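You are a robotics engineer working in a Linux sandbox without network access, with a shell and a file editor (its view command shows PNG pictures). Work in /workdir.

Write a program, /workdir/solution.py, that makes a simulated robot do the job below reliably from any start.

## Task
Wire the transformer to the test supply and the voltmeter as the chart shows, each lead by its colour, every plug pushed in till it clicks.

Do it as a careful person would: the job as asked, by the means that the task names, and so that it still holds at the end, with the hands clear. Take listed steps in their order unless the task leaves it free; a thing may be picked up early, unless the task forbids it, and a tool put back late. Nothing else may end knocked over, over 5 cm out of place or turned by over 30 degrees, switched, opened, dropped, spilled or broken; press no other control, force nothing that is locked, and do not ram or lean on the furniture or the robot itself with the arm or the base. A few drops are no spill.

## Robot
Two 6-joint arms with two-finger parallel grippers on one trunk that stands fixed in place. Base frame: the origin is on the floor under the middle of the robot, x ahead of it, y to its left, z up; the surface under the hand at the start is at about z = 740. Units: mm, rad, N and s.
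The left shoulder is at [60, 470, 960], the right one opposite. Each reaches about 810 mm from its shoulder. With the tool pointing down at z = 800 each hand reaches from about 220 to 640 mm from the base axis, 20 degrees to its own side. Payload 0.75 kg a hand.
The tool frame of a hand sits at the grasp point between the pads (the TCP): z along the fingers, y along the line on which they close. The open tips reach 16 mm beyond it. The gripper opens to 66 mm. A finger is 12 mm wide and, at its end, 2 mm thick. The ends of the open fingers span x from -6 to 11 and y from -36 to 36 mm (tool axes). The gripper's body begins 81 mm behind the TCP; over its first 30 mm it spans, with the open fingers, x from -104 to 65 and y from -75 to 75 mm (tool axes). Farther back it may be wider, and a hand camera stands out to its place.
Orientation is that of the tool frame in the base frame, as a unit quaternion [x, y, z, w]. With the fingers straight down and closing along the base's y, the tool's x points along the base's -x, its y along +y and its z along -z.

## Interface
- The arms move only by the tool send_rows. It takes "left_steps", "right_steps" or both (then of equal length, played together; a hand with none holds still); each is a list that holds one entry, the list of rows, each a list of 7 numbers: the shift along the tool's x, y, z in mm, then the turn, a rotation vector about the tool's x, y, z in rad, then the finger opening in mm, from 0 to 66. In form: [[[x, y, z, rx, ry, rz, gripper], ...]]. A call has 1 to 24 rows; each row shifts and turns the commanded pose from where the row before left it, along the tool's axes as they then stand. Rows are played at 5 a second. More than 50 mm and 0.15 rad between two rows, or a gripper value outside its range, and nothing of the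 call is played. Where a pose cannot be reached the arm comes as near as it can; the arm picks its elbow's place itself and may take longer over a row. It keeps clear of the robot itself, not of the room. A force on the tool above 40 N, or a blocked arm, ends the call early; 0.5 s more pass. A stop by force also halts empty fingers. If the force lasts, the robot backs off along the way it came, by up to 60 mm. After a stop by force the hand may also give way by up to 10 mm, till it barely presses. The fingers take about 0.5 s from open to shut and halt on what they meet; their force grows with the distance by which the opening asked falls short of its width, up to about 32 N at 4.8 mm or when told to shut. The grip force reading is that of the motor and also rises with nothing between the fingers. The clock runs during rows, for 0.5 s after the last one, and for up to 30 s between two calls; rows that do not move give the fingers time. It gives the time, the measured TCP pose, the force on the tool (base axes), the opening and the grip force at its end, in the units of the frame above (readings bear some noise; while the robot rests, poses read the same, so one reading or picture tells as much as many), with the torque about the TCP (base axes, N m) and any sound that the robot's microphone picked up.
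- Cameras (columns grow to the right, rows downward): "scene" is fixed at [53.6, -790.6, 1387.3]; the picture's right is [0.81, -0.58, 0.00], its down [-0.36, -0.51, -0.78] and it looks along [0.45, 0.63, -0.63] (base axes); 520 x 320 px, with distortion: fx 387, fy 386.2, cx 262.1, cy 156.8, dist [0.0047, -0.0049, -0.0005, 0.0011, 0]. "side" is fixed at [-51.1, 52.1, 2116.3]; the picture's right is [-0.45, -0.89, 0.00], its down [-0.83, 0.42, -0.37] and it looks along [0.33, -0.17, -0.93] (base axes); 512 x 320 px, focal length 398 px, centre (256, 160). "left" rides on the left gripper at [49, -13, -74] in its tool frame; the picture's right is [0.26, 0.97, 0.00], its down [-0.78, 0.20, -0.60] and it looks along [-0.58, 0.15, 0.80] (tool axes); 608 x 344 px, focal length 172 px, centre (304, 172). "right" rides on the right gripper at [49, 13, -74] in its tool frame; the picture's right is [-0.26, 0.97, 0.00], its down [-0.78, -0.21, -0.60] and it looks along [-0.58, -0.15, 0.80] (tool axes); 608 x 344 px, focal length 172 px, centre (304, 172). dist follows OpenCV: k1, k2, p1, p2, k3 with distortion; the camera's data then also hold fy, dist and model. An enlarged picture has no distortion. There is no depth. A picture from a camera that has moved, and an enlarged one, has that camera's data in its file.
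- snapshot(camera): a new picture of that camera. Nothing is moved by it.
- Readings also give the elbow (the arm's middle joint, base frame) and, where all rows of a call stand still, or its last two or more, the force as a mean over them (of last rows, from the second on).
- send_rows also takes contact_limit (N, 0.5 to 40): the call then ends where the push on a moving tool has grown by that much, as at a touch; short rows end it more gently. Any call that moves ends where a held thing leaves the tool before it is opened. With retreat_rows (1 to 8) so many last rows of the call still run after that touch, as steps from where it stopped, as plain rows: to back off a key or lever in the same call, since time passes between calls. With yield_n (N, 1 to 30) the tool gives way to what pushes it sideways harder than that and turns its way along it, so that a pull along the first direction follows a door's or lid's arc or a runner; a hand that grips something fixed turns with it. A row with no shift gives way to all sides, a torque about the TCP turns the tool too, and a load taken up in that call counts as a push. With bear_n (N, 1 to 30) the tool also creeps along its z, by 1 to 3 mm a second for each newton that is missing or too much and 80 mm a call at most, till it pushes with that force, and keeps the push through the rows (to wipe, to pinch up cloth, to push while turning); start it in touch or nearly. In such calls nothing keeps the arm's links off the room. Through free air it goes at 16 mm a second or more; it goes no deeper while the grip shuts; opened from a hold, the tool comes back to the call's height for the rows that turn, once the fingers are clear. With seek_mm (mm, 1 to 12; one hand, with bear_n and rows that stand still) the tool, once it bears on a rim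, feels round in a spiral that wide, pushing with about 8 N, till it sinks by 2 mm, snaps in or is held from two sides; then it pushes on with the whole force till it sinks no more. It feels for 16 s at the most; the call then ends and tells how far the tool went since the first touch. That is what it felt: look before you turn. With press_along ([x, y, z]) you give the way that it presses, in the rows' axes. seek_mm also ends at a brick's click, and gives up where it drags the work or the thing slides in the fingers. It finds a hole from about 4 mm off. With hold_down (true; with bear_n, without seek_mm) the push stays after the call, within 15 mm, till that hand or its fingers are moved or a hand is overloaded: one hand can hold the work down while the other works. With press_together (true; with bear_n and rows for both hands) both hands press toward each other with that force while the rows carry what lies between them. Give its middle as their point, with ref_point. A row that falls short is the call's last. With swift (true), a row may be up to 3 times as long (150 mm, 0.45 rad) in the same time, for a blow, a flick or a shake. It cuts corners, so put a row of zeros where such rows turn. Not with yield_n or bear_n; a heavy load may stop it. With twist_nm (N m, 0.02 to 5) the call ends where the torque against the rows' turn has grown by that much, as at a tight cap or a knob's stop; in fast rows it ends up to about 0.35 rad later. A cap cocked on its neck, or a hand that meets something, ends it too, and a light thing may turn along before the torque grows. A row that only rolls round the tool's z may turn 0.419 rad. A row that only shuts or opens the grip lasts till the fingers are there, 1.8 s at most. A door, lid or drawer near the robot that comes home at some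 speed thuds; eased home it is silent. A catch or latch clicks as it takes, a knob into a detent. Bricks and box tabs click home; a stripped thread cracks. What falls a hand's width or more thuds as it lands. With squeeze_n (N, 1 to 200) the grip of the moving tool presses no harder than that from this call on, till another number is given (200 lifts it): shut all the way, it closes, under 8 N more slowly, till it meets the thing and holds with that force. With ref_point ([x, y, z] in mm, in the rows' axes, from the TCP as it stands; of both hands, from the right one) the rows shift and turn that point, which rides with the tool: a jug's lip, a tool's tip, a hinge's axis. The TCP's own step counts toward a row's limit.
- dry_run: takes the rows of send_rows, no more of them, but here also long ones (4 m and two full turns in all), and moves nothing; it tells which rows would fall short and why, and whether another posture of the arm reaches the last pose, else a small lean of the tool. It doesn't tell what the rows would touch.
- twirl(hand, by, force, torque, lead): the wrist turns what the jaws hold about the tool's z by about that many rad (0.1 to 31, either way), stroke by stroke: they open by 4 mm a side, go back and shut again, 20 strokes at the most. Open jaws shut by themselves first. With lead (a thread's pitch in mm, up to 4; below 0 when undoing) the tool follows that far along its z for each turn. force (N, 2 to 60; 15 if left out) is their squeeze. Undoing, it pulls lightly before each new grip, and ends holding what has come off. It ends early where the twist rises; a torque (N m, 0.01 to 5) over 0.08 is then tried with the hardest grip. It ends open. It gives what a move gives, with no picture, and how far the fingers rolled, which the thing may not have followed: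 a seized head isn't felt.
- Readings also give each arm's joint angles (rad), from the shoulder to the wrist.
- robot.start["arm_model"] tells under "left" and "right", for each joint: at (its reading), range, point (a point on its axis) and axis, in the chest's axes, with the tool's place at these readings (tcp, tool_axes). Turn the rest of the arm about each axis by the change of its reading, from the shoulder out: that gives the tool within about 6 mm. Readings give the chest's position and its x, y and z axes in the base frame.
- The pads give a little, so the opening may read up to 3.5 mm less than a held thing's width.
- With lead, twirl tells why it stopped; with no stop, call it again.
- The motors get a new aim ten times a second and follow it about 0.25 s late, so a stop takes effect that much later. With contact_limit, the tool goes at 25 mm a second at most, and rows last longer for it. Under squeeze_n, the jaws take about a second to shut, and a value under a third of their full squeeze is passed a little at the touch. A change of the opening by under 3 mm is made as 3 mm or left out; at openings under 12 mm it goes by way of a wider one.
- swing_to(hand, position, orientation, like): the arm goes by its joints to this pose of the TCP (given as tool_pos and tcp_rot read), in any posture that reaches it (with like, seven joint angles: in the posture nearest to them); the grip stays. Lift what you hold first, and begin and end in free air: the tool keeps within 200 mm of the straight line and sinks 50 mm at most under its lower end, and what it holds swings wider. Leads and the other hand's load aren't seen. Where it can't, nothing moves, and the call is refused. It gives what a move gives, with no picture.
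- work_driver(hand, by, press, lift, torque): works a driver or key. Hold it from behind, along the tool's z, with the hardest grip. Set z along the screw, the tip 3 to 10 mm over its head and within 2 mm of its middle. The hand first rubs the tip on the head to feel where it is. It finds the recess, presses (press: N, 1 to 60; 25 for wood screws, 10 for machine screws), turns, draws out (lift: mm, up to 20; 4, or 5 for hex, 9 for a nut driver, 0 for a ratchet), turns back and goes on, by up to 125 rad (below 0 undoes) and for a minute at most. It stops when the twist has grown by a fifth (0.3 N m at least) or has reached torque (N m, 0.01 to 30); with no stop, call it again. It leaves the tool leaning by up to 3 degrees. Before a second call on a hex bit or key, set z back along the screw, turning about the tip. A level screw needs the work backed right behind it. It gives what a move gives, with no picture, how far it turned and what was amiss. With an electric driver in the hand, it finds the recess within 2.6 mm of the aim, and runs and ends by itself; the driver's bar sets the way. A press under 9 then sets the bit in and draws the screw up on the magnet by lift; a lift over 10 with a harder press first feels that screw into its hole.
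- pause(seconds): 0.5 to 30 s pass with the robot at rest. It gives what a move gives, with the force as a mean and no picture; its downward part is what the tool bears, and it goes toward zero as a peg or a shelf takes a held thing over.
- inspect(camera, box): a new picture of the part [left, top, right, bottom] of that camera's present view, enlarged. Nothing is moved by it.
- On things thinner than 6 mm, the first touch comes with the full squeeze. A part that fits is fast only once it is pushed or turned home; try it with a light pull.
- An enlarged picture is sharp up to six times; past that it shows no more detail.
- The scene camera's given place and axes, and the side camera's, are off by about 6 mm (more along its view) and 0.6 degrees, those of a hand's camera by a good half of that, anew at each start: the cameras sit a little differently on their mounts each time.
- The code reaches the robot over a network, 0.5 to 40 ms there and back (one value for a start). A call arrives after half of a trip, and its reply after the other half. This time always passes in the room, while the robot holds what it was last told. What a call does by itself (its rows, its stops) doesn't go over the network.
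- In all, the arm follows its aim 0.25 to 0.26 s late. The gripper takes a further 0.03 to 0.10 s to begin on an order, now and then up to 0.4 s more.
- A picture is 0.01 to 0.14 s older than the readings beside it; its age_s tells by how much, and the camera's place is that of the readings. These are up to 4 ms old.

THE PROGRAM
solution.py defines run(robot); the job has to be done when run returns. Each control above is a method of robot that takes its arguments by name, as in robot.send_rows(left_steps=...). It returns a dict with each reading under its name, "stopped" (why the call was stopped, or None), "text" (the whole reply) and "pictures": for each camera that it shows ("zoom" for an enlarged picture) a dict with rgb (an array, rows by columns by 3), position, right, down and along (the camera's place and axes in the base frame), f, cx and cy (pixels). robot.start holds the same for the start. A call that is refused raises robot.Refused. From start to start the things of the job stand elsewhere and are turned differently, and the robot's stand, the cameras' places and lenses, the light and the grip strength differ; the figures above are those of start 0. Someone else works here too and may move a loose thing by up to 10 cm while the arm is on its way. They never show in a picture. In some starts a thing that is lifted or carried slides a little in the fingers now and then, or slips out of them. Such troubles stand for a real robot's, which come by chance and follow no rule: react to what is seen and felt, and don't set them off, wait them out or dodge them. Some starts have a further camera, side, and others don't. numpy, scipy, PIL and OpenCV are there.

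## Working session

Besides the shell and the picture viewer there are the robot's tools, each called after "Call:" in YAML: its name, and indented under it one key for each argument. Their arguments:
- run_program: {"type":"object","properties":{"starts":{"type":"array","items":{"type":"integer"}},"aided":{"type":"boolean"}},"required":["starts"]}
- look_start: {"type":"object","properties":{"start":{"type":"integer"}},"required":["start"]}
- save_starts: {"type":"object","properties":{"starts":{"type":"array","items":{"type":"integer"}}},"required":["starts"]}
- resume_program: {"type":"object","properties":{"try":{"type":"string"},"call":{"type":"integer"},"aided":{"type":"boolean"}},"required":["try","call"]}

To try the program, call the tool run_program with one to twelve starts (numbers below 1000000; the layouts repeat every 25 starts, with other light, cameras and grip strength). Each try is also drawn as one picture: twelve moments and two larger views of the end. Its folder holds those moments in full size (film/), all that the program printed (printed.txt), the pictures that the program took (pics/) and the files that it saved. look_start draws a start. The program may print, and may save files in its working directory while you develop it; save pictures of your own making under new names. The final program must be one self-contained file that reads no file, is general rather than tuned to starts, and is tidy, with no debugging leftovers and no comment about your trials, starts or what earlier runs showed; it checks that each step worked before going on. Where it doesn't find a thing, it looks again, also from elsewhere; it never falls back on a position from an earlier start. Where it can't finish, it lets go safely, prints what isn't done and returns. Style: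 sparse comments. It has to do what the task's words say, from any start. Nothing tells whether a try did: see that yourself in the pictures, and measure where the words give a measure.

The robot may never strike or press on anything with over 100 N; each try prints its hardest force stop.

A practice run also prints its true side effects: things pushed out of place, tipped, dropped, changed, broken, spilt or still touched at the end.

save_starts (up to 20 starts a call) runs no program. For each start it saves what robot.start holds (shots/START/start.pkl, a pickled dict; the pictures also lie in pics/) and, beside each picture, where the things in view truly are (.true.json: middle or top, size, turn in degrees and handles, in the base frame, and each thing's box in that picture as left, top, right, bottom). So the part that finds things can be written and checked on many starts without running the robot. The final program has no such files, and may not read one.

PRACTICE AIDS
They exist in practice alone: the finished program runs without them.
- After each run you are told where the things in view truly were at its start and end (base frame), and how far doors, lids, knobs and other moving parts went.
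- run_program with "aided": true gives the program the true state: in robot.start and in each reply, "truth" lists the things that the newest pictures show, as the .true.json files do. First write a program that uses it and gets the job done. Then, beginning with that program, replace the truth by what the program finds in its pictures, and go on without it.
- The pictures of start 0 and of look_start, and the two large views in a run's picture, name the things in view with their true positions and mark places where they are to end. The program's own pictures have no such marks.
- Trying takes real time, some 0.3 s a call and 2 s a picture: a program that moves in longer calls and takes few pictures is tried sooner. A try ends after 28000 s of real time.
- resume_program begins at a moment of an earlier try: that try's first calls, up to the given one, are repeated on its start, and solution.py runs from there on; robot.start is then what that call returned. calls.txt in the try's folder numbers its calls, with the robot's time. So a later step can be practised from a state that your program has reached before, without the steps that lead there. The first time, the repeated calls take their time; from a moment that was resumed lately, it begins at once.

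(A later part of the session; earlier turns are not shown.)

```bash
cd /workdir/dev; cat src/s6_job.py
```

```text
# ---------------------------------------------------------------- the job

PARK = np.array([-.47, -.55, 2.33, .22, 1.11, 2.43])
# Places (x, y, z) and turns (tilt, yaw, roll) from which the left hand sights the instruments
SIGHTS = (((-180, 120, 260), (45, 0, 0)), ((-170, 60, 200), (45, -25, -10)), ((-160, 220, 170), (45, 15, 15)),
          ((-120, 120, 130), (40, 20, -15)), ((-90, 200, 90), (35, 0, 10)), ((-90, 90, 90), (35, 0, -10)))
TRIES = 12


class Trouble(Exception):
    pass


class Job:
    def __init__(self, robot):
        self.robot = robot
        self.arms = [Arm(robot, side) for side in ('left', 'right')]
        for arm in self.arms:
            arm.pair = self.arms
        self.bench, self.shaken = Bench(np.zeros(3), np.eye(3)), False
        self.active, self.held, self.grasp = None, None, None
        self.seated, self.clicked, self.doubtful = set(), set(), set()
        self.loose = {colour: [] for colour in CHART}
        self.cords = {colour: np.zeros(MAP_POINTS.shape[:2], bool) for colour in CHART}
        self.tries = dict.fromkeys(CHART, 0)
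        self.misses, self.laid, self.costs = [], [], {}

    def open_sockets(self, colour):
        return [socket for socket in CHART[colour] if socket not in self.seated]

    def boxes(self, cords=False):
        """The instruments and the seated plugs; if asked, also the room in which their cords hang."""
        sizes = [((-42, 0), (-7, 7), (-7, 7))] + cords * [((-110, 0), (-28, 28), (-57, 2))]
        seats = [self.bench.seat(socket) for socket in sorted(self.seated)]
        return np.array([*self.bench.boxes, *(bounds(seat.p + box_points(*size, 500) @ seat.A.T)
                                              for seat in seats for size in sizes)])

    def carried(self):
        return self.held.out_of(*self.active.pose())

    # moving about

    def other(self, arm):
        return self.arms[arm is self.arms[0]]

    def holds(self, arm):
        return self.held is not None and arm is self.active

    def room(self, arm, q, boxes):
        room = clearance(arm, q, max(arm.gap, arm.grip), boxes)
        if self.holds(arm) and not self.grasp.by_cord:
            room = min(room, box_distance(self.held.out_of(*arm.pose(q)).at(np.array([PIN, 0])), boxes) - 7)
        return room

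    def routes(self, arm, q):
        """Ways to a posture, the lowest first. A lead is carried high, or it would rake the wired cords."""
        p0, p1 = arm.pose()[0], arm.pose(q)[0]
        high = self.holds(arm) and not self.grasp.by_cord and self.seated and norm((p1 - p0)[:2]) > 45
        for up, back in ((0, 0), (1, 0), (30, 0), (30, 30), (70, 0), (70, 30), (70, 70), (130, 30), (130, -40)):
            if up >= 70 or not high:
                shares = (.03, .97) if high else (.15, .85)
                via = [np.r_[(p0 + u * (p1 - p0))[:2], max(p0[2], p1[2]) + up] - back * X for u in shares]
                yield arm.path(arm.q, q, via if up else [])
        if not self.holds(arm):
            free = np.array([-60, p1[1], 320])
            stops = [arm.q, arm.with_wrist(free, arm.q), arm.with_wrist(free, q), q]
            yield [step for a, b in zip(stops, stops[1:]) for step in arm.path(a, b)]

    def route(self, arm, q):
        """The first way to a posture that keeps clear, else the clearest."""
        boxes, tried = self.boxes(cords=True), []
        need = min(15, self.room(arm, arm.q, boxes), self.room(arm, q, boxes)) - 1
        for path in self.routes(arm, q):
            tried.append((min(self.room(arm, step, boxes) for step in path), path))
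            if tried[-1][0] >= need:
                break
        if tried[-1][0] < need: print('  go room %.0f need %.0f' % (max(r[0] for r in tried), need), q)  # DEV
        return max(tried, key=lambda r: r[0])[1]

    def travel(self, arm, q):
        """Bring the arm to this posture through free air."""
        for _ in range(3):
            arm.follow(self.route(arm, q), 20 if self.holds(arm) else 30)
            self.check(arm)
            if arm.reply['stopped']:
                arm.fingers(max(arm.grip, 40))
                self.withdraw(arm, 40)
            elif abs(arm.q - q).max() < .08:
                return
        if self.holds(arm) or arm.reply['stopped']:
            raise Trouble(f'the {arm.side} arm cannot get there')
        arm.swing(q)

    def withdraw(self, arm, by=HOVER):
        p, R = arm.pose()
        if not arm.line(p - by * R[:, 2]) and not arm.reply['stopped']:
            arm.line(arm.pose()[0] + by * Z)

    def park(self, arm):
        q = PARK * [arm.sign, 1, 1, arm.sign, 1, arm.sign]
        if abs(arm.q - q).max() > .15:
            self.travel(arm, q)

    def go(self, arm, q):
        self.park(self.other(arm))
        self.active = arm
        self.travel(arm, q)

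    def check(self, arm):
        """After a move: what was held is still held, and nothing has caught."""
        self.shaken |= bool(arm.reply['stopped'])
        if self.holds(arm) and arm.gap < .8 * self.grasp.gaps[0]:
            self.loose[self.held.colour].append(self.carried())
            self.held = None
            raise Trouble('the lead slipped out of the fingers')
        if self.holds(arm) and arm.reply['stopped']:
            raise Trouble('the lead or the hand caught on something')

    # seeing

    def sighting(self, arm, place, turn):
        q = posture(arm, np.multiply(place, [1, arm.sign, 1]), hand_axes(*np.multiply(turn, [1, arm.sign, arm.sign])))
        if q is None or self.room(arm, q, self.boxes(cords=True)) < 10:
            return False
        arm.grip = 66.
        self.go(arm, q)
        return True

    def calibrate(self, arm):
        for k, sight in 2 * list(enumerate(SIGHTS)):
            if k == 0 and len(arm.sightings) >= 6:
                return
            if (k < 2 or arm.sightings) and self.sighting(arm, *sight):
                view = arm.look()
                if not arm.mount_info.any():
                    arm.check_fingers(view)
                if arm.sight_panels(view, self.bench.edges):
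                    middle = np.array([0, np.clip(arm.pose()[0][1], -200, 200), SOCKET_Z])
                    arm.sight_panels(arm.look(middle, 300), self.bench.edges)
        if len(arm.sightings) < 4:
            raise Trouble(f'the {arm.side} camera does not find the instruments')

    def hide_plugs(self, view, sockets=()):
        for socket in (*self.seated, *sockets):
            view.hide(self.bench.seat(socket).hull(8.5))

    def find_transformer(self):
        """See whether the transformer has been shifted."""
        self.shaken = False
        for arm, sight in itertools.product((self.active, self.other(self.active)), (SIGHTS[1], SIGHTS[0])):
            if self.sighting(arm, *sight):
                view = arm.look(self.bench.p + SOCKET_Z * Z, 300)
                self.hide_plugs(view, self.doubtful)
                self.robot.note('transformer', t=view.t, R=view.R, mask=view.mask.copy(), p=self.bench.p, A=self.bench.A)  # DEV
                bench = self.bench.refitted(view)
                if bench:
                    print('  transformer at', bench.p, np.degrees(rotvec(bench.A)[2]).round(1))  # DEV
                    if max(norm(bench.seat(s).p - self.bench.seat(s).p) for s in WANTED) > 1.5:
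                        self.bench, self.costs = bench, {}
                    return

    def viewpoint(self, arm, point):
        """The cost of a posture that looks down on this part of the table, and that posture."""
        options, boxes = [], self.boxes(cords=True)
        for back, height, tilt, yaw in itertools.product((50, 15, -25), (130, 170), (30, 12), (0, -25)):
            p = np.array([min(point[0] - back, -90), point[1], height])
            q = posture(arm, p, hand_axes(tilt, arm.sign * yaw))
            if q is not None and clearance(arm, q, 66, boxes) > 15:
                twist = max(0, abs(q[3]) - 1.6)
                options.append((strain(q) + twist + (50 - back - tilt - yaw) / 60 + height / 80, q))
        cost, q = min(options, key=lambda o: o[0], default=(np.inf, None))
        return cost + 1.5 * (arm is not self.active), q

    def map_table(self, arm):
        """Take a picture and note the cords in it. Returns its top view and the detail there."""
        view = arm.look()
        self.hide_plugs(view)
        for low, high in self.bench.boxes[:-1]:
            view.hide(box_points(*zip(low, high), 500))
        self.robot.note('scan', t=view.t, R=view.R, mask=view.mask, colours=())  # DEV
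        rgb, detail = top_view(view)
        for colour, cord in self.cords.items():
            cord[detail > .55] = cord_pixels(rgb, colour)[detail > .55]
        return rgb, detail

    def scan(self, point, colours=(), arm=None):
        """Look down on a point; note the cords round it, and the plugs of these colours."""
        _, q, arm = min([(*self.viewpoint(a, point), a) for a in ([arm] if arm else self.arms)], key=lambda o: o[0])
        if q is None:
            return
        arm.grip = 66.
        self.go(arm, q)
        rgb, detail = self.map_table(arm)
        for colour in colours:
            known, wanted = self.loose[colour], len(self.open_sockets(colour))
            for guess in lying_plugs(rgb, detail > .4, colour)[:3]:
                if len(known) == wanted or any(norm(p.at(-15) - guess.at(-15)) < 20 for p in known):
                    continue
                plug = self.examine(arm, guess)
                if plug and all(norm(p.at(-15) - plug.at(-15)) > 11 for p in known):
                    known.append(plug)

    def examine(self, arm, guess):
        """A lying plug's pose from an enlarged picture, or None if it isn't there."""
        middle, sigma = guess.at(-10), [4, 3, 8, 4, 4, 1.5]
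        view = arm.look(middle, np.clip(21000 / norm(arm.camera()[0] - middle), 100, 220))
        self.robot.note('plug', t=view.t, R=view.R, mask=view.mask, colour=guess.colour, p=guess.p, A=guess.A, sigma=sigma)  # DEV
        plug = fit_plug(view, guess, sigma)
        if plug.fit + plug.score < 1.5:
            turned = fit_plug(view, plug.moved(np.array([0, 0, np.pi, 0, 0, 0])), sigma)
            plug = turned if turned.fit + 2 * turned.score > plug.fit + 2 * plug.score + .1 else plug
        plug.crowd = crowding(view, plug)
        print('  see', guess.colour, plug.at(-13).round(1), round(plug.yaw), '%.2f %.2f c%.1f' % (plug.score, plug.fit, plug.crowd), self.robot.error(plug), len(self.robot.log) - 1)  # DEV
        return plug if plug.plausible() else None

    def find(self, colour):
        """Look anew for this lead's loose plugs: where they were, then everywhere."""
        wanted = len(self.open_sockets(colour))
        places = [plug.at(-15) for plug in self.loose[colour]]
        near = np.mean([p[1] for p in places] or [SOCKETS[s][1] for s in CHART[colour]])
        grid = np.array(list(itertools.product((-70, -190), range(-360, 361, 140)))) + rng.uniform(-25, 25, 2)
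        self.loose[colour] = []
        for point in places + sorted(grid, key=lambda p: abs(p[1] - near)):
            self.scan(point, [colour])
            if len(self.loose[colour]) == wanted:
                return
        if not self.loose[colour]:
            self.tries[colour] += 3
            raise Trouble(f'no loose {colour} plug is to be seen')

    def look_at_held(self, view, sigma):
        """Refit the held plug in a picture of either hand's camera. Returns whether it fits."""
        p, R = self.active.pose()
        now = self.carried()
        for side in (-1, 1):
            view.hide(p + finger(FINGER_TIP, 15, side) @ R.T)
        self.robot.note('plug', t=view.t, R=view.R, mask=view.mask, colour=now.colour, p=now.p, A=now.A, sigma=sigma)  # DEV
        plug = fit_plug(view, now, sigma)
        if plug.fit < .7:
            plug = max(plug, fit_plug(view, now, np.multiply(sigma, 2.5)), key=lambda f: f.fit)
        h = plug.into(p, R); print('  held', h.at(PIN).round(1), 'ax %.1f %.1f' % (np.degrees(np.arctan2(h.axis[2], h.axis[0])), np.degrees(h.axis[1])), '%.2f %.2f' % (plug.score, plug.fit), self.robot.error(plug), len(self.robot.log) - 1)  # DEV
        fits = plug.fit > .25 and plug.fit + plug.score > .9
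        if fits:
            self.held = plug.into(p, R)
        return fits

    def sight_past(self, arm, view, sockets=()):
        """Lay the view onto the instruments' fronts, leaving out what stands before them."""
        mask = view.mask.copy()
        self.hide_plugs(view, sockets)
        if self.held:
            p, R = self.active.pose()
            view.hide(self.carried().hull(9))
            if arm is not self.active:
                view.hide(p + hand_points(20)[len(HAND_BODY):] @ R.T)
                view.hide(p + HAND_BODY @ R.T)
        t0 = view.t  # DEV
        found = arm.sight_panels(view, self.bench.edges.only(view.shows(view.project(self.bench.edges.P))))
        print('  sight', arm.side, found, int(view.fit[0]), int(view.fit[1]), (view.t - t0).round(1))  # DEV
        view.mask = mask
        return found

    def from_above(self, sigma, seat=None):
        """The holding hand's own camera tells how the plug lies sideways."""
        arm, middle = self.active, self.carried().at(-9)
        view = arm.look(.6 * middle + .4 * seat.p, 280) if seat else arm.look(middle, 170)
        if seat:
            self.sight_past(arm, view)
        view.mask = view.open
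        return self.look_at_held(view, sigma)

    def from_beside(self, sigma, seat):
        """The other hand's camera tells the plug's height and slope."""
        other = self.other(self.active)
        view = other.look(.5 * (self.carried().at(-9) + seat.p), 140)
        if not self.sight_past(other, view):
            self.shaken = True
            return False
        return self.look_at_held(view, sigma)

    def standing(self, view, socket):
        """How far a plug stands off the panel at this socket, or None if there is none."""
        seat = self.bench.seat(socket)
        plug = plug_in_socket(view, seat)
        self.robot.note('stand', t=view.t, R=view.R, mask=view.mask.copy(), socket=socket)  # DEV
        print('  stand', socket, plug and (plug.p - seat.p).round(1), plug and '%.2f %.2f' % (plug.score, plug.fit), plug and self.robot.error(plug), len(self.robot.log))  # DEV
        if not plug or plug.fit < .55:
            if socket_empty(view, seat):
                return None
            if socket in self.clicked:
                return 0.
        return plug and (seat.p - plug.p) @ seat.axis

    def survey(self, sockets):
        """Look down on neighbouring sockets. Returns how far each one's plug stands off."""
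        middle, gaps = np.mean([self.bench.seat(s).at(-20) for s in sockets], 0), dict.fromkeys(sockets)
        for _, q, arm in sorted([(*self.viewpoint(arm, middle), arm) for arm in self.arms], key=lambda o: o[0]):
            if q is not None and None in gaps.values():
                arm.grip = 66.
                self.go(arm, q)
< truncated lines 303-521 >
...'the fingers shut to {arm.gap:.1f} mm, not on the {plug.colour} lead')
        self.grasp, self.held = grasp, grasp.held(plug.colour)
        now = self.carried()
        self.held = Plug(plug.colour, np.r_[now.p[:2], FLAT], rz(np.radians(now.yaw))).into(*arm.pose())

    def lift(self, plug):
        self.loose[plug.colour].remove(plug)
        self.withdraw(self.active)
        self.check(self.active)
        self.misses.pop()

    def release(self):
        arm, self.held = self.active, None
        arm.relax()
        arm.fingers(22)
        self.withdraw(arm)
        self.shaken |= bool(arm.reply['stopped'])

    def put_down(self, spot):
        arm = self.active
        way = self.laying(self.grasp, self.held, spot, 0)
        if not way:
            raise Trouble('the plug cannot be laid down there')
        _, q, (p, R) = way
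        self.go(arm, q)
        for height in (15, 4, 0):
            arm.line(p + height * Z, R, 10)
            self.check(arm)
            if arm.pose()[0][2] > p[2] + height + 8:
                break
        self.loose[spot.colour].append(spot)
        self.laid.append(spot)
        self.release()

    def relocate(self, plug, socket):
        """Move a plug that is hard to take. Returns whether a way was found."""
        for dx, dy in ((-70, 0), (0, -130), (0, 130)):
            self.scan(plug.at(-15) + [dx, dy, 0])
        holds = self.holds_on(plug)
        best = min(self.relocation(plug, socket, holds), self.tug(holds), key=lambda o: o[0])
        if best[0] == np.inf:
            return False
        _, thing, grasp, spot = best
        print(' relocate %.1f' % best[0], grasp.arm.side, grasp.tilt, grasp.skew, grasp.forward, grasp.place, thing.at(grasp.place), round(thing.yaw), '->', spot.p, len(self.robot.log))  # DEV
        self.pick(thing, grasp)
        self.lift(plug)
        self.put_down(spot)
        return True

    def aim_at(self, seat):
        """The plug's axes for going into the socket, and the posture at the stand-off."""
        ways = insertions(self.active, self.held, seat, self.boxes(), 1)
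        if not ways:
            raise Trouble('the plug, as it is held, cannot be brought to its socket')
        return ways[0][1:]

    def bring(self, seat, A, gap, speed=8):
        """Move the pin's tip to this distance before the hole."""
        self.active.line(*holding(self.held, seat.at(-PIN - gap), A), speed)
        self.check(self.active)

    def present(self, seat):
        """Carry the plug before its socket, with the other hand looking on."""
        arm = self.active
        A, q = self.aim_at(seat)
        above = arm.nearest(*holding(self.held, seat.at(-62) + 16 * Z, A), q)
        self.go(arm, above if above is not None and self.room(arm, above, self.boxes()) > 0 else q)
        if not self.from_above([2, 4, .8, 3, .3, 1]):
            raise Trouble(f'what the fingers hold does not look like the {seat.colour} plug')
        self.bring(seat, A, 33, 15)
        if not any(self.watch(seat, back) for back in (75, 105, 50)):
            raise Trouble('the other hand cannot look on')

    def locate(self, seat):
        """See with both cameras how the plug lies in the fingers. Where the side view is poor, take another."""
        for back in (None, 105, 50, 85):
            if back is None or self.watch(seat, back):
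                seen = self.from_beside([2, 8, .5, 2.5, .3, 2], seat)
                if not self.from_above([2, .2, .8, .3, .8, .15], seat):
                    break
                if seen:
                    return
                print('  another view')  # DEV
        raise Trouble('the plug is not seen to lie in the fingers as it should')

    def line_up(self, seat):
        """Bring the pin's tip just before the hole. Returns the plug's axes."""
        for _ in range(3):
            self.locate(seat)
            A, _ = self.aim_at(seat)
            start = (seat.p - self.carried().at(PIN)) @ seat.axis
            for gap in (24, 15, 8):
                if gap < start or gap == 15:
                    self.bring(seat, A, gap)
            self.from_beside([1, 3, .3, 1, .1, 1], seat)
            for gap in (5, 3, 2, 1, 1):
                self.bring(seat, A, gap)
                now = self.carried().into(seat.p, seat.A)
                miss = now.at(PIN)
                if gap <= 3: print('  near', miss.round(1), np.degrees(now.axis[1:]).round(1))  # DEV
                if gap <= 3 and norm(miss[1:]) < .8 or miss[0] > -1:
                    break
            if norm(miss[1:]) < 1.4 and norm(now.axis[1:]) < .04:
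                break
            self.active.line(self.active.pose()[0] - 22 * seat.axis, speed=8)
        return A

    def push(self, seat, A):
        """Push the plug straight in, harder where it halts, till it clicks or will go no farther.

        For the last stretch the elbow stands, since its friction would trip the force stop.
        """
        self.robot.check(self, 'push', seat, A); trace = []  # DEV
        arm, S = self.active, seat.A
        trim, joints, force, last = np.zeros(6), np.ones(6), 0., None
        weight = np.array([1, 1, 1, 10, 100, 150])
        arm.clicked, dip, ease, asked, shoulder = False, 0., 0., 0., None
        for k in range(70):
            now = self.carried().into(seat.p, S)
            depth = now.at(PIN)[0]
            inside = depth > 2.5
            halt = 0 if last is None else ramp(depth - last, 1., .2)
            force, last = force + 1.5 * halt, depth
            if arm.clicked or force > (36 if inside else 14) or depth > PIN + 4:
                break
            if depth > 7.5 or norm(arm.force) > 29:
                joints[2] = 0
                ease = np.clip(ease + (.003 if norm(arm.force) > 29 else -.0005), .003, .02)
            guide = now.at(-20 if inside else PIN)
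            J = np.kron(np.eye(2), S.T) @ arm.jacobian(arm.q)
            J[:3] += np.cross(J[3:].T, guide - S.T @ (arm.pose()[0] - seat.p)).T
            M = J * weight[:, None] * joints
            solve = np.linalg.solve(M.T @ M + 30 * np.eye(6), M.T * weight)
            error = np.r_[.3 * Z - guide, rotvec(S.T @ A @ now.A.T)] * [0, not inside, 1, joints[2], 1, 1]
            trim = (trim + .25 * error) * [0, not inside, 0, joints[2], 1, 1]
            step = solve @ (error + [1.2 - .5 * halt, 0, 0, 0, 0, 0])
            step[1] -= .5 * halt * solve[1, 0]
            load = force * X + inside * halt * 4 * np.sin(k * np.pi / 2) * Y
            aim = (arm.q + arm.sag + step + PLAY * np.clip(step / 8e-4, -1, 1) + np.clip(solve @ trim, -.012, .012)
                   + load @ J[:3] / STIFFNESS)
            if shoulder is not None:
                moved = arm.q[1] - shoulder
                dip += np.clip(asked - moved, -.005, .005) + .002 * np.clip(asked / 8e-4, -1, 1) * (abs(moved) < 3e-4)
            aim[1:3] += dip, ease
            asked, shoulder = step[1], arm.q[1]
            played = arm.play(arm.spaced([aim]))
            tip = self.carried().into(seat.p, S).at(PIN); trace.append('%.0f:%.1f,%.1f,%.1f,%.0f' % (force, *tip, norm(arm.force)))  # DEV
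            self.robot.note('push', q=arm.q, aim=arm.aim, tip=tip, force=force, F=arm.force, J=J, axis=self.carried().axis, E=self.robot.error(self.carried()))  # DEV
            if not played or arm.gap < 9:
                break
        print('  push', arm.clicked, arm.force, len(self.robot.log), ' '.join(trace), self.robot.error(self.carried()))  # DEV
        self.shaken |= not arm.clicked or last > PIN + 1.5
        arm.relax()
        return arm.clicked

    def accept(self, socket):
        self.seated.add(socket)
        self.clicked.add(socket)
        self.doubtful.discard(socket)
        self.costs = {}
        if self.held:
            self.release()

    def insert(self, socket):
        arm, seat = self.active, self.bench.seat(socket)
        self.present(seat)
        for _ in range(2):
            self.robot.check(self, 'insert', socket)  # DEV
            A = self.line_up(seat)
            self.doubtful.add(socket)
            if self.push(seat, A):
                return self.accept(socket)
            self.check(arm)
            depth = self.carried().into(seat.p, seat.A).at(PIN)[0]
            seen = self.from_beside([1, 10, .5, 2, .2, 2], seat)
            now = self.carried().into(seat.p, seat.A)
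            if depth > 4 and seen and norm(now.at(-now.p[0])) < 2.5:
                self.release()
                break
            arm.line(arm.pose()[0] - (25 + depth) * seat.axis, speed=8)
            self.check(arm)
        raise Trouble(f'the plug did not click into {socket}')

    def press_home(self, socket, gap):
        """Take a fresh grip on a plug that stands part way in its socket, and push it in."""
        seat = self.bench.seat(socket)
        grasps = [Grasp(arm, tilt) for arm in self.arms for tilt in (30, 25, 35)]
        grasp = min(grasps, key=lambda g: self.insertion_cost(g, socket) + .04 * abs(g.tilt - 30))
        arm, held = grasp.arm, grasp.held()
        ways = insertions(arm, held, seat, self.boxes(), 1)
        if not ways:
            raise Trouble(f'{socket} is out of reach')
        _, A, q = ways[0]
        p, R = holding(held, seat.at(-gap), A)
        back = unit(R[:, 2] + .3 * seat.axis)
        above = arm.nearest(p - 45 * back, R, q)
        if above is None:
            raise Trouble(f'{socket} is out of reach')
        arm.grip = 50.
        self.go(arm, above)
        view = arm.look(seat.at(-18), 260)
        self.sight_past(arm, view, [socket])
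        seen = self.standing(view, socket)
        gap = gap if seen is None else seen
        if socket in self.clicked and gap < 2:
            return self.accept(socket)
        p, R = holding(held, seat.at(-gap), A)
        arm.grip = 22.
        for away in (25, 10, 3, 0):
            arm.line(p - away * back, R, 10)
        arm.fingers(0)
        if not grasp.gaps[0] < arm.gap < grasp.gaps[1] + 1:
            raise Trouble(f'the fingers shut to {arm.gap:.1f} mm, not on the {seat.colour} plug')
        self.grasp, self.held = grasp, Plug(seat.colour, seat.at(-gap) - .5 * Z, A).into(*arm.pose())
        if self.push(seat, A):
            return self.accept(socket)
        self.release()
        raise Trouble(f'the plug did not click into {socket}')

    def step(self, colour):
        self.robot.check(self, 'step', colour)  # DEV
        if self.shaken:
            self.find_transformer()
        for socket in self.doubtful.intersection(CHART[colour]):
            gap = self.survey([socket])[socket]
            if gap is not None:
                return self.press_home(socket, gap)
            self.doubtful.discard(socket)
            self.clicked.discard(socket)
        self.find(colour)
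        plug, socket, grasp = self.choose(colour)
        print(colour, plug.at(-13).round(), round(plug.yaw), 'c%.1f ->' % plug.crowd, socket, grasp and (grasp.arm.side, grasp.tilt, grasp.skew), 't', self.active.reply['time'], len(self.robot.log))  # DEV
        hard = grasp is None or self.missed(plug.at(-22)) % 3
        if not hard and self.tries[colour] < TRIES / 2:
            hard = grasp.obstruction(plug, self.hanging()) > 3.5
        if hard and self.relocate(plug, socket):
            return
        if grasp is None:
            raise Trouble(f'the {colour} plug cannot be brought within reach of {socket}')
        self.pick(plug, grasp)
        self.from_above([3, .3, 2, 3, .7, .3])
        self.lift(plug)
        self.insert(socket)

    def recover(self):
        """Lay down what is held and lift the open hand."""
        arm = self.active
        if self.held:
            now = self.carried()
            spots = [Plug(now.colour, np.array([min(now.p[0], -60), now.p[1], FLAT]), rz(np.radians(now.yaw)))]
            if not arm.reply['stopped']:
                spots = [spot for _, spot in self.spots(now)[:30]] + spots
            try:
                self.put_down(next((s for s in spots if self.laying(self.grasp, self.held, s, 3)), spots[-1]))
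            except (Trouble, self.robot.Refused):
                if self.held:
                    self.loose[now.colour].append(self.carried())
                    arm.line(arm.pose()[0] * [1, 1, 0] + 25 * Z, contact_limit=25)
                    self.release()
        if arm and arm.pose()[0][2] < 75:
            arm.fingers(max(26, arm.grip))
            self.withdraw(arm)

    def verify(self):
        """Look at every seated plug, and reopen the sockets whose plug has come out."""
        if self.shaken:
            self.find_transformer()
        for group in GROUPS:
            sockets = [socket for socket in group if socket in self.seated]
            for socket, gap in self.survey(sockets).items() if sockets else ():
                if gap is None or gap > 3:
                    print('REOPEN', socket, gap)  # DEV
                    self.seated.remove(socket)
                    self.doubtful.add(socket)

    def prepare(self):
        for arm in self.arms:
            arm.swing(PARK * [arm.sign, 1, 1, arm.sign, 1, arm.sign])
        for arm in self.arms[::-1]:
            self.calibrate(arm)
            print(arm.side, len(arm.sightings), np.degrees(arm.cal[:6]), arm.cal[6:9], np.degrees(arm.cal[9:12]), arm.cal[12:])  # DEV
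            for y in (90, 280):
                self.scan((-100, arm.sign * y), CHART, arm)

    def attempt(self, action, *args):
        """Returns whether the action went through; if not, says why and frees the hand."""
        try:
            action(*args)
            return True
        except (Trouble, self.robot.Refused, np.linalg.LinAlgError) as trouble:
            print('setback:', trouble)
            print('  at', len(self.robot.log))  # DEV
            self.troubles = getattr(self, 'troubles', 0) + 1  # DEV
            if action != self.recover:
                self.attempt(self.recover)
            return False

    def wire(self):
        for _ in range(3):
            while colours := [c for c in CHART if self.open_sockets(c) and self.tries[c] < TRIES]:
                colour = self.next_lead(colours)
                self.tries[colour] += 1
                self.attempt(self.step, colour)
                if getattr(self, 'troubles', 0) > 8: return  # DEV
            seated = len(self.seated)
            if self.attempt(self.verify) and len(self.seated) == seated:
                return

    def work(self):
        if any(self.attempt(self.prepare) for _ in range(2)):
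            self.wire()
        for arm in self.arms:
            self.attempt(self.park, arm)
        for socket, colour in WANTED.items():
            if socket not in self.seated:
                print(f'not done: the {colour} plug is not seen to be home in {socket}')
        if len(self.seated) == len(WANTED):
            print('done: all ten plugs clicked home')
        print('time', self.arms[0].reply['time'], self.arms[1].reply['time'])  # DEV


def run(robot):
    Job(robot).work()
```

```bash
cd /workdir/dev; sed -n 300,525p src/s6_job.py
```

```text
            if q is not None and None in gaps.values():
                arm.grip = 66.
                self.go(arm, q)
                view = arm.look(middle, 170)
                self.sight_past(arm, view, sockets)
                for socket in sockets:
                    if gaps[socket] is None:
                        gaps[socket] = self.standing(view, socket)
        return gaps

    def watch(self, seat, back=75):
        """Bring the other hand's camera beside this socket, so far back from the panel."""
        other, options = self.other(self.active), []
        p, R = self.active.pose()
        boxes = np.r_[self.boxes(cords=True), [bounds(p + HAND_BODY @ R.T) + [[-20, -20, -20], [35, 20, 20]]]]
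        f, c = other.lens
        for (aside, height), tilt, yaw, roll in itertools.product(
                ((190, 95), (230, 110), (280, 125), (230, 135), (280, 155)), (50, 35), (15, 35, 55), (0, 15, 30)):
            R = hand_axes(tilt, -other.sign * yaw, -other.sign * roll)
            eye = seat.p + [-back, other.sign * aside, height]
            d = (seat.at(-25) - eye) @ R @ other.mount[1]
            off = abs(f * d[:2] / d[2] - [0, -35]) / (c - [75, 75])
            q = posture(other, eye - R @ other.mount[0], R) if d[2] > 0 and off.max() < 1 else None
            if q is not None and clearance(other, q, 66, boxes) > 12:
                hidden = other.hidden(q, seat.at(np.arange(0, -61, -20)))
                steep = 10 * max(0, height / aside - .5)
                options.append((strain(q) + aside / 60 + steep + off.max() + .6 * hidden, q))
        if options:
            other.grip = 66.
            self.travel(other, min(options, key=lambda o: o[0])[1])
        return bool(options)

    # planning

    def insertion_cost(self, grasp, socket):
        key = grasp.arm.side, grasp.tilt, socket
        if key not in self.costs:
            self.costs[key] = np.inf
            for margin, price in ((4, 1.5), (7, 0)):
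                for cost, _, _ in insertions(grasp.arm, grasp.held(), self.bench.seat(socket), self.boxes(), margin):
                    self.costs[key] = min(self.costs[key], cost + price)
        return self.costs[key]

    def missed(self, point):
        """How often the fingers have failed to take something here."""
        return sum(norm(point[:2] - miss[:2]) < 14 for miss in self.misses)

    def hanging(self, also=()):
        """The cords that hang from the sockets, by colour."""
        seats = {colour: [self.bench.seat(s) for s in sockets if s in self.seated or s in also]
                 for colour, sockets in CHART.items()}
        return {colour: hanging_cord(ends) for colour, ends in seats.items() if ends}

    def direct(self, plug, socket, also=()):
        """The cost and the grasp for taking this plug straight to the socket."""
        best, boxes, cords = (np.inf, None), self.boxes(), self.hanging(also)
        for arm, tilt, skew in itertools.product(self.arms, (30, 25, 35, 20), (0, -8, 8, -16, 16, -24, 24)):
            grasp = Grasp(arm, tilt, skew)
            cost = .04 * (abs(skew) + abs(tilt - 30)) + self.insertion_cost(grasp, socket)
            if cost < best[0]:
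                cost += grasp.obstruction(plug, cords)
            way = grasp.approach(plug, boxes, 4) if cost < best[0] else None
            if way and cost + way[1] < best[0]:
                best = cost + way[1], grasp
        return best

    def choose(self, colour):
        """The plug to take next, its socket, and the grasp if it can go there directly."""
        options = []
        for plug, socket in itertools.product(self.loose[colour], self.open_sockets(colour)):
            seat = self.bench.seat(socket)
            cost, grasp = self.direct(plug, socket)
            cost = min(cost, 8) + abs(plug.p[1] - seat.p[1]) / 200 + 2 * plug.crowd + 4 * self.missed(plug.at(-22))
            for other, last in itertools.product(self.loose[colour], self.open_sockets(colour)):
                if other is not plug and last != socket:
                    apart = other.at(-BODY) - seat.at(-40)
                    turn = np.radians(np.clip(apart[1] * .45, -70, 70) - other.yaw)
                    after = other.moved(np.array([0, 0, turn, 0, 0, 0]))
                    crossed = apart[1] * (other.p[1] - plug.p[1]) < 0
                    cost += (.7 * min(self.direct(after, last, [socket])[0], 8) + max(0, norm(apart) - 200) / 15
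                             + 5 * crossed + 2 * ramp(abs(apart[1]), 45, 20) * ramp(apart[0], -70, -30))
            options.append((cost, plug, socket, grasp))
        return min(options, key=lambda o: o[0])[1:]

    def hindrance(self, first, second):
        """How much wiring the first lead would cover or sweep along the second one's plugs."""
        cost, cord = 0, hanging_cord([self.bench.seat(s) for s in CHART[first]])[:, :2]
        slack = ramp(norm(cord[0] - cord[-1]), 230, 160)
        for plug in self.loose[second]:
            point = plug.at(-18)[:2]
            beside = (ramp(norm(cord - point), 50, 15) * (1 + 1.5 * ramp(cord[:, 0], -85, -50))).max()
            # A slack cord may curl into a loop anywhere between its plugs.
            cost += max((.6 + .4 * slack) * beside, 2 * slack * ramp(depth_in(cord, point), -25, 0))
            if len(self.loose[first]) == 2:
                lying = [p.at(s)[:2] for p in self.loose[first] for s in (-BODY, -195)]
                cost += 2 * ramp(depth_in(lying, point), -12, 8)
        return cost

    def next_lead(self, colours):
        """A lead that is begun, else the one that least hinders the rest; one that failed often waits."""
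        colours = [c for c in colours if self.tries[c] < TRIES / 2] or colours
        for colour in colours:
            if len(self.open_sockets(colour)) == 1:
                return colour
        table = {pair: self.hindrance(*pair) for pair in itertools.permutations(colours, 2)}
        return min(itertools.permutations(colours),
                   key=lambda order: sum(table[pair] for pair in itertools.combinations(order, 2)))[0]

    def clutter(self, colour):
        """The distance to the other leads at each place of the table."""
        cords = np.any([cord for other, cord in self.cords.items() if other != colour], 0).astype(np.uint8)
        cords &= cv2.blur(cords * 25, (5, 5)) > 5
        return MAP_STEP * cv2.distanceTransform(1 - cords, cv2.DIST_L2, 3)

    def spots(self, plug):
        """Free places to lay this plug within its cord's reach, the best first: (cost, the plug there)."""
        clutter, spots = self.clutter(plug.colour), []
        ends = [self.bench.seat(s).at(-40) for s in CHART[plug.colour] if s in self.seated]
        ends += [p.at(-40) for p in self.loose[plug.colour] if p is not plug]
        seats = np.array([self.bench.seat(s).at(-60)[:2] for s in self.seated]).reshape(-1, 2)
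        for x, y in itertools.product((-50, -75, -100, -130, -160), range(-360, 361, 20)):
            spot = Plug(plug.colour, np.array([x, y, FLAT]), np.eye(3))
            cost = 4 * ramp(on_map(clutter, spot.at(np.array([5, -20, -45]))), 45, 12).mean()
            cost += 3 * ramp(norm(seats - spot.at(-18)[:2]), 75, 40).max(initial=0)
            for span in (norm(end - spot.at(-40)) for end in ends[:1]):
                cost += max(0, span - 140) / 40 + max(0, span - 230) / 4 + 3 * ramp(span, 60, 30)
            cost += 3 * sum(old.colour == plug.colour and norm(old.p - spot.p) < 35 for old in self.laid)
            spots.append((cost + norm(spot.p - plug.p) / 200, spot))
        return sorted(spots, key=lambda s: s[0])

    def laying(self, grasp, held, spot, margin):
        """How to lay the held plug there, coming from the pin's side: (cost, first posture, pose), or None."""
        shift, boxes = 55 * Z + (35 if grasp.by_cord else 0) * spot.axis, self.boxes()
        for k, grip in enumerate([held] + grasp.by_cord * [grasp.square(tilt).held() for tilt in (10, -8)]):
            p, R = holding(grip, spot.p, spot.A)
            p[2] = max(p[2] + .5, 1.5 - (FINGER_TIP[:4] @ R[2]).min()) + 2 * k
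            way = stroke(grasp.arm, p, R, shift, 26, boxes, margin, grasp.forward)
            if way:
                return way[1] + .5 * k, way[0], (p, R)
        return None

    def holds_on(self, plug):
        """Ways to get hold of a plug or its cord, the best first: (cost, what is held, the grasp)."""
        boxes, cords, clutter, holds = self.boxes(), self.hanging(), self.clutter(plug.colour), []
        places = [(-18, plug), (-8, plug)] + along_cord(self.cords[plug.colour], plug)[::2]
        for (place, thing), arm, (tilt, forward) in itertools.product(places, self.arms, (
                (15, True), (30, True), (0, True), (-10, False), (10, False), (25, False))):
            point, options = thing.at(place), []
            price = 3 * ramp(on_map(clutter, point)[0], 16, 5) + 4 * self.missed(point) + 1.5 * (not forward)
            price += 2 * plug.crowd if thing is plug else 1.5 + (-place - 50) / 50
            for skew in (0, -20, 20, -35, 35) if thing is plug else (0, -25, 25, -45, 45):
                grasp = Grasp(arm, tilt, skew, place, forward)
                way = grasp.approach(thing, boxes, 3)
                if way:
                    options.append((price + way[1] + .03 * abs(skew) + grasp.obstruction(thing, cords), thing, grasp))
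            holds += sorted(options, key=lambda o: o[0])[:1]
        return sorted(holds, key=lambda h: h[0])

    def relocation(self, plug, socket, holds):
        """The best way to lay the plug where it can be taken for its socket: (cost, what is held, grasp, spot)."""
        best, holds = (np.inf,), [hold for hold in holds if hold[2].place > -115][:40]
        for cost, spot in self.spots(plug) if holds else ():
            if cost + holds[0][0] > min(best[0] - 1, 16):
                break
            costs = [self.direct(spot.moved(np.array([0, 0, turn, 0, 0, 0])), socket)[0] for turn in (-.4, 0, .4)]
            cost += np.inf if costs[1] == np.inf else np.minimum(costs, 9).mean()
            for price, thing, grasp in holds:
                way = self.laying(grasp, grasp.held(), spot, 4) if cost + price < best[0] else None
                if way and cost + price + way[0] < best[0]:
                    best = cost + price + way[0], thing, grasp, spot
        return best

    def tug(self, holds):
        """The best way to pull a plug into the open by its cord: (cost, what is held, grasp, spot)."""
        best, cords = (np.inf,), self.hanging()
        base = 12 if any(price < 4 and not grasp.by_cord for price, _, grasp in holds) else 8
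        for (price, thing, grasp), along, length in itertools.product(holds, (1.5, .5), (90, 60)):
            point = thing.at(grasp.place) - length * unit(X + along * thing.axis)
            if grasp.by_cord and price + base < best[0] and point[0] > -235:
                A = thing.A @ rz(np.radians(grasp.skew))
                spot = Plug(thing.colour, point - grasp.place * A[:, 0], A)
                way = self.laying(grasp, grasp.held(), spot, 4)
                cost = price + base + (90 - length) / 30 + (way[0] if way else np.inf)
                cost += grasp.square().obstruction(spot, cords)
                if cost < best[0]:
                    best = cost, thing, grasp, spot
        return best

    # handling

    def pick(self, plug, grasp):
        """Take a lying plug, or its cord. The fingers come down shut, so that no cord gets between them."""
        arm = grasp.arm
        for _ in range(3):
            way = grasp.approach(plug, self.boxes(), 0)
            if not way:
                raise Trouble(f'the {plug.colour} plug is out of reach')
            arm.grip = 50.
            self.go(arm, way[0])
            if grasp.by_cord:
                self.map_table(arm)
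            seen = onto_cord(self.cords[plug.colour], plug, grasp.place) if grasp.by_cord else self.examine(arm, plug)
            if not seen or seen.axis @ plug.axis < 0:
                self.misses.append(plug.at(grasp.place))
                raise Trouble(f'the {plug.colour} plug is not where it was')
            shift, plug = norm(seen.at(PIN) - plug.at(PIN)) + norm(seen.at(-BODY) - plug.at(-BODY)), seen
            if shift < 20:
                break
        p, R = grasp.pose(plug)
        self.misses.append(plug.at(grasp.place))
        arm.fingers(0)
        for height in (34, 18, 17, 8, 2, 0):
            if height == 17:
                arm.fingers(grasp.opening)
            arm.line(p + height * R[:, 2] / R[2, 2], R, 10)
            lag = arm.pose()[0][2] - p[2] - height
            if height == 0 or lag > 6: print('  down', height, (arm.pose()[0] - p).round(1), arm.force)  # DEV
            if arm.reply['stopped'] or lag > (8 if height else 4):
                raise Trouble(f'the fingers do not get down to the {plug.colour} plug')
        arm.fingers(0)
        if not grasp.gaps[0] < arm.gap < grasp.gaps[1]:
            raise Trouble(f'the fingers shut to {arm.gap:.1f} mm, not on the {plug.colour} lead')
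        self.grasp, self.held = grasp, grasp.held(plug.colour)
        now = self.carried()
        self.held = Plug(plug.colour, np.r_[now.p[:2], FLAT], rz(np.radians(now.yaw))).into(*arm.pose())
```

```bash
cd /workdir/dev; cat src/s5_plan.py; cat src/s1_geom.py
```

```text
# ---------------------------------------------------------------- clearances and grasps

def box_points(x, y, z, spacing=16):
    """Points along the edges of a box."""
    axes = [np.linspace(a, b, int(abs(b - a) / spacing) + 2) for a, b in (x, y, z)]
    P = np.stack(np.meshgrid(*axes), -1).reshape(-1, 3)
    return P[sum(np.isin(P[:, k], ends) * 1 for k, ends in enumerate((x, y, z))) >= 2]


HAND_BODY = np.vstack([box_points((-35, 35), (-75, 75), (-111, -81)),
                       box_points((-110, -40), (-26, 26), (-152, -81)),
                       box_points((35, 68), (-30, 30), (-111, -66)),
                       box_points((-42, 42), (-45, 45), (-240, -111), 30)])
FINGER_BODY = np.vstack([np.linspace(FINGER_TIP[:4], FINGER_TIP[4:], 9).reshape(-1, 3), FINGER_ROOT])
# The supply, its knob, the voltmeter, the chart's stand
FIXTURES = np.array([[[0, 154, -9], [160, 282, 116]], [[-15, 160, 70], [0, 190, 101]],
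                     [[0, -254, -9], [90, -150, 139]], [[150, -330, -9], [400, 330, 520]]], float)
PLATFORM_FRONT, PLATFORM_TOP = 172., 835.


def bounds(P):
    return np.array([P.min(0), P.max(0)])


class Bench:
    """The instruments. The transformer stands loose: p and A place it."""

    def __init__(self, p, A):
        self.p, self.A = p, A
        self.edges = e = panel_edges()
        k = e.part == 'transformer'
        e.P[k], e.T[k], e.N[k] = e.P[k] @ A.T + p, e.T[k] @ A.T, e.N[k] @ A.T
        slices = [box_points((0, 136), (y, y + 59), (-9, 107), 500) for y in range(-120, 110, 59)]
        self.boxes = np.array([*(bounds(P @ A.T + p) for P in slices), *FIXTURES])

    def seat(self, socket):
        """The plug that belongs in this socket, as it stands when it is home."""
        part, y = SOCKETS[socket]
        plug = Plug(WANTED[socket], np.array([0, y, SOCKET_Z]), np.eye(3))
        return plug.out_of(self.p, self.A) if part == 'transformer' else plug

    def refitted(self, view):
        """The bench with the transformer where this view shows it, or None if it isn't found."""
        t, R, edges = view.t, view.R, panel_edges().only(self.edges.part == 'transformer')
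        for shift, turn in ((4, .03), (15, .08), (45, .2), (45, .2)):
            view.t, view.R = self.A.T @ (t - self.p), self.A.T @ R
            G = np.c_[turn * np.r_[Z, np.cross(Z, view.t - 68 * X)], shift * np.eye(6)[:, 3:5]]
            cov = G @ G.T + np.diag(POSE_SIGMA ** 2)
            match_sketch(view, cov, 118)
            ok, seen, _ = edges.fit(view, cov, (10, 8, 6, 4, 3, 2))
            print('  transformer', ok.sum(), seen.sum())  # DEV
            if ok.sum() > max(70, .6 * seen.sum()):
                turn = R @ view.R.T
                return Bench((t + turn @ (SOCKET_Z * Z - view.t)) * [1, 1, 0], rz(rotvec(turn)[2]))
        return None


def hanging_cord(seats):
    """Roughly where a lead's cord hangs, with one or both of its plugs in."""
    u = np.pi / 2 * (1 - np.cos(np.linspace(0, np.pi, 50)))[:, None]
    a, b = seats[0].at(-40), seats[-1].at(-40)
    depth, bow = np.sqrt(21000 - .25 * norm(b - a) ** 2), abs(np.sin(u))
    return a + (1 - np.cos(u)) / 2 * (b - a) - depth * bow ** .6 * X - 42 * bow ** .85 * Z


def hand_points(gap):
    return np.vstack([HAND_BODY, finger(FINGER_BODY, gap, 1), finger(FINGER_BODY, gap, -1)])


def box_distance(P, boxes):
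    out = np.maximum(boxes[:, None, 0] - P, P - boxes[:, None, 1])
    return (norm(np.maximum(out, 0)) + np.minimum(out.max(-1), 0)).min()


def clearance(arm, q, gap, boxes):
    """How far the hand stays from the boxes, the table and the robot's own stand."""
    p, R = arm.pose(q)
    P = p + hand_points(gap) @ R.T
    base = P - arm.cal[6:9]
    radius = norm(base[:, :2] - arm.shoulder[:2])
    own = min(np.maximum(base[:, 0] - PLATFORM_FRONT, base[:, 2] - PLATFORM_TOP).min(),
              np.maximum(radius - 120, base[:, 2] - 870).min(), (radius - 85).min())
    return min(box_distance(P, boxes), own - 12, P[:len(HAND_BODY), 2].min() - 10)


def strain(q):
    """How awkward a posture is; infinite where it is not to be used."""
    room = np.minimum(q - LOW, HIGH - q)
    if room.min() < .05 or q[2] < .85 or abs(q[4]) < .16:
        return np.inf
    return 12 * max(0, 1.4 - q[2]) ** 2 + 8 * max(0, .35 - abs(q[4])) + 6 * max(0, .2 - room[3:].min())


def posture(arm, p, R, forward=True):
    """The least awkward posture for a pose. The wrist keeps to one winding, so cords don't twist."""
    options = [q for q in arm.solutions(p, R) if not forward or arm.sign * (q[3] + q[5]) > 0]
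    q = min(options, key=lambda q: strain(q) + (0 if forward else abs(q[3])), default=None)
    return q if q is not None and strain(q) < np.inf else None


def stroke(arm, p, R, shift, gap, boxes, margin, forward=True):
    """The first posture and the cost of coming straight to a pose from p + shift, or None."""
    qs = [posture(arm, p, R, forward)]
    if qs[0] is None:
        return None
    for u in (.5, 1):
        q = arm.nearest(p + u * shift, R, qs[-1])
        if q is None or strain(q) == np.inf or abs(q - qs[-1]).max() > .7:
            return None
        qs.append(q)
    room = min(clearance(arm, q, gap, boxes) for q in qs[::2])
    if room < margin:
        return None
    return qs[-1], max(map(strain, qs)) + .15 * max(0, margin + 8 - room)


HOVER, STANDOFF = 68., 40.


class Grasp:
    """A way to take a lying plug: the hand's tilt, its turn off the plug's axis, the place held."""

    def __init__(self, arm, tilt, skew=0., place=-22., forward=True):
        self.arm, self.tilt, self.skew, self.place, self.forward = arm, tilt, skew, place, forward
        self.by_cord = place < -BODY
        self.gaps = (.5, 6.) if self.by_cord else (10.5, 13.2)
        self.opening = 26. if abs(skew) <= 25 else 32.

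    def pose(self, plug):
        R = hand_axes(self.tilt, plug.yaw + self.skew + (0 if self.forward else 180))
        height = (0 if self.by_cord else 1.2) - (FINGER_TIP[:4] @ R[2]).min()
        tip, way = np.array([3.75, 0, 16]), unit(np.array([.07, 0, 1]))
        pad = R @ (tip + way * (FLAT - height - R[2] @ tip) / (R[2] @ way))
        return np.r_[plug.at(self.place)[:2] - pad[:2], height], R

    def approach(self, plug, boxes, margin):
        p, R = self.pose(plug)
        return stroke(self.arm, p, R, -HOVER * R[:, 2], self.opening, boxes, margin, self.forward)

    def brushing(self, plug, cord):
        """How much the fingers would press on this cord as they come down (0 to 1)."""
        p, R = self.pose(plug)
        x, y, z = ((cord - p) @ R).T
        rise = np.clip(16 - z, 0, 55)
        return ramp(np.minimum(5 + .28 * rise - abs(x - 2), self.opening / 2 + 3 + .39 * rise - abs(y)).max(), -8, 12)

    def obstruction(self, plug, cords):
        """The cost of the hanging cords. The plug's own, when pressed, swings the plug away."""
        return sum((5 if colour == plug.colour else 1.5) * self.brushing(plug, cord) for colour, cord in cords.items())

    def square(self, tilt=None):
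        return Grasp(self.arm, self.tilt if tilt is None else tilt, 0, self.place, self.forward)

    def held(self, colour=''):
        """Where the plug should lie in the tool's axes once the fingers have shut on it."""
        plug = Plug(colour, FLAT * Z, np.eye(3))
        return plug.into(*self.square().pose(plug))


def holding(held, front, A):
    """The tool's pose that puts the held plug's front there with these axes."""
    R = A @ held.A.T
    return front - R @ held.p, R


def insertions(arm, held, seat, boxes, margin):
    """Ways to push the held plug home, the best first: (cost, the plug's axes, posture at the stand-off)."""
    found = []
    for roll in np.radians(np.arange(-20, 41, 5)) * -arm.sign:
        A = seat.A @ rx(roll)
        way = stroke(arm, *holding(held, seat.p, A), -STANDOFF * seat.axis, 20, boxes, margin)
        if way:
            found.append((way[1] + 2.5 * roll ** 2 + .5 * abs(roll), A, way[0]))
    return sorted(found, key=lambda f: f[0])
"""Wire the transformer to the test supply and the voltmeter.

Work is done in the bench frame: the origin lies on the table under the middle of the
transformer's panel, x runs into the panels, y to the left, z up.
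"""
import itertools

import cv2
import numpy as np
from scipy.ndimage import gaussian_filter1d
from scipy.spatial.transform import Rotation

CHART = {
    'brown': ('supply L', 'primary 230 V'),
    'blue': ('supply N', 'primary 0'),
    'green': ('supply earth', 'transformer earth'),
    'black': ('voltmeter COM', 'secondary 0'),
    'red': ('voltmeter V', 'secondary 24 V'),
}

# Instrument fronts: socket -> (instrument, y)
SOCKETS = {
    'supply L': ('supply', 255.8), 'supply N': ('supply', 217.8), 'supply earth': ('supply', 179.9),
    'transformer earth': ('transformer', 95.), 'primary 0': ('transformer', 59.),
    'primary 230 V': ('transformer', 23.), 'secondary 0': ('transformer', -23.),
    'secondary 12 V': ('transformer', -59.), 'secondary 24 V': ('transformer', -95.),
    'voltmeter COM': ('voltmeter', -182.), 'voltmeter V': ('voltmeter', -222.),
}
WANTED = {socket: colour for colour, sockets in CHART.items() for socket in sockets}
GROUPS = (('voltmeter V', 'voltmeter COM'), ('secondary 24 V', 'secondary 0'),
          ('primary 230 V', 'primary 0', 'transformer earth'), ('supply earth', 'supply N', 'supply L'))
SOCKET_Z = 48.
TABLE_Z = 740.

# Plug, along its axis from the front of its body
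PIN, BODY, CONE, FLAT = 13.3, 30., 9.3, 6.47

X, Y, Z = np.eye(3)
rng = np.random.default_rng(0)


def rx(a):
    c, s = np.cos(a), np.sin(a)
    return np.array([[1, 0, 0], [0, c, -s], [0, s, c]])


def ry(a):
    c, s = np.cos(a), np.sin(a)
    return np.array([[c, 0, s], [0, 1, 0], [-s, 0, c]])


def rz(a):
    c, s = np.cos(a), np.sin(a)
    return np.array([[c, -s, 0], [s, c, 0], [0, 0, 1]])


def rot(v):
    return Rotation.from_rotvec(v).as_matrix()


def rotvec(R):
    return Rotation.from_matrix(R).as_rotvec()


def norm(v):
    return np.linalg.norm(v, axis=-1)


def unit(v):
    return v / (norm(v)[..., None] + 1e-12)


def ramp(x, lo, hi):
    return np.clip((x - lo) / (hi - lo), 0, 1)


def wrap(a):
    return (a + np.pi) % (2 * np.pi) - np.pi


def depth_in(outline, point):
    """How far a point of the plane lies within the hull of these points."""
    return cv2.pointPolygonTest(cv2.convexHull(np.float32(outline)), tuple(map(float, point)), True)


def hand_axes(tilt, yaw=0., roll=0.):
    """Fingers down and leaning forward by tilt, the camera in front (degrees)."""
    tilt, yaw, roll = np.radians([tilt, yaw, roll])
    return rz(yaw) @ rx(roll) @ ry(np.pi - tilt) @ rz(np.pi)
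```

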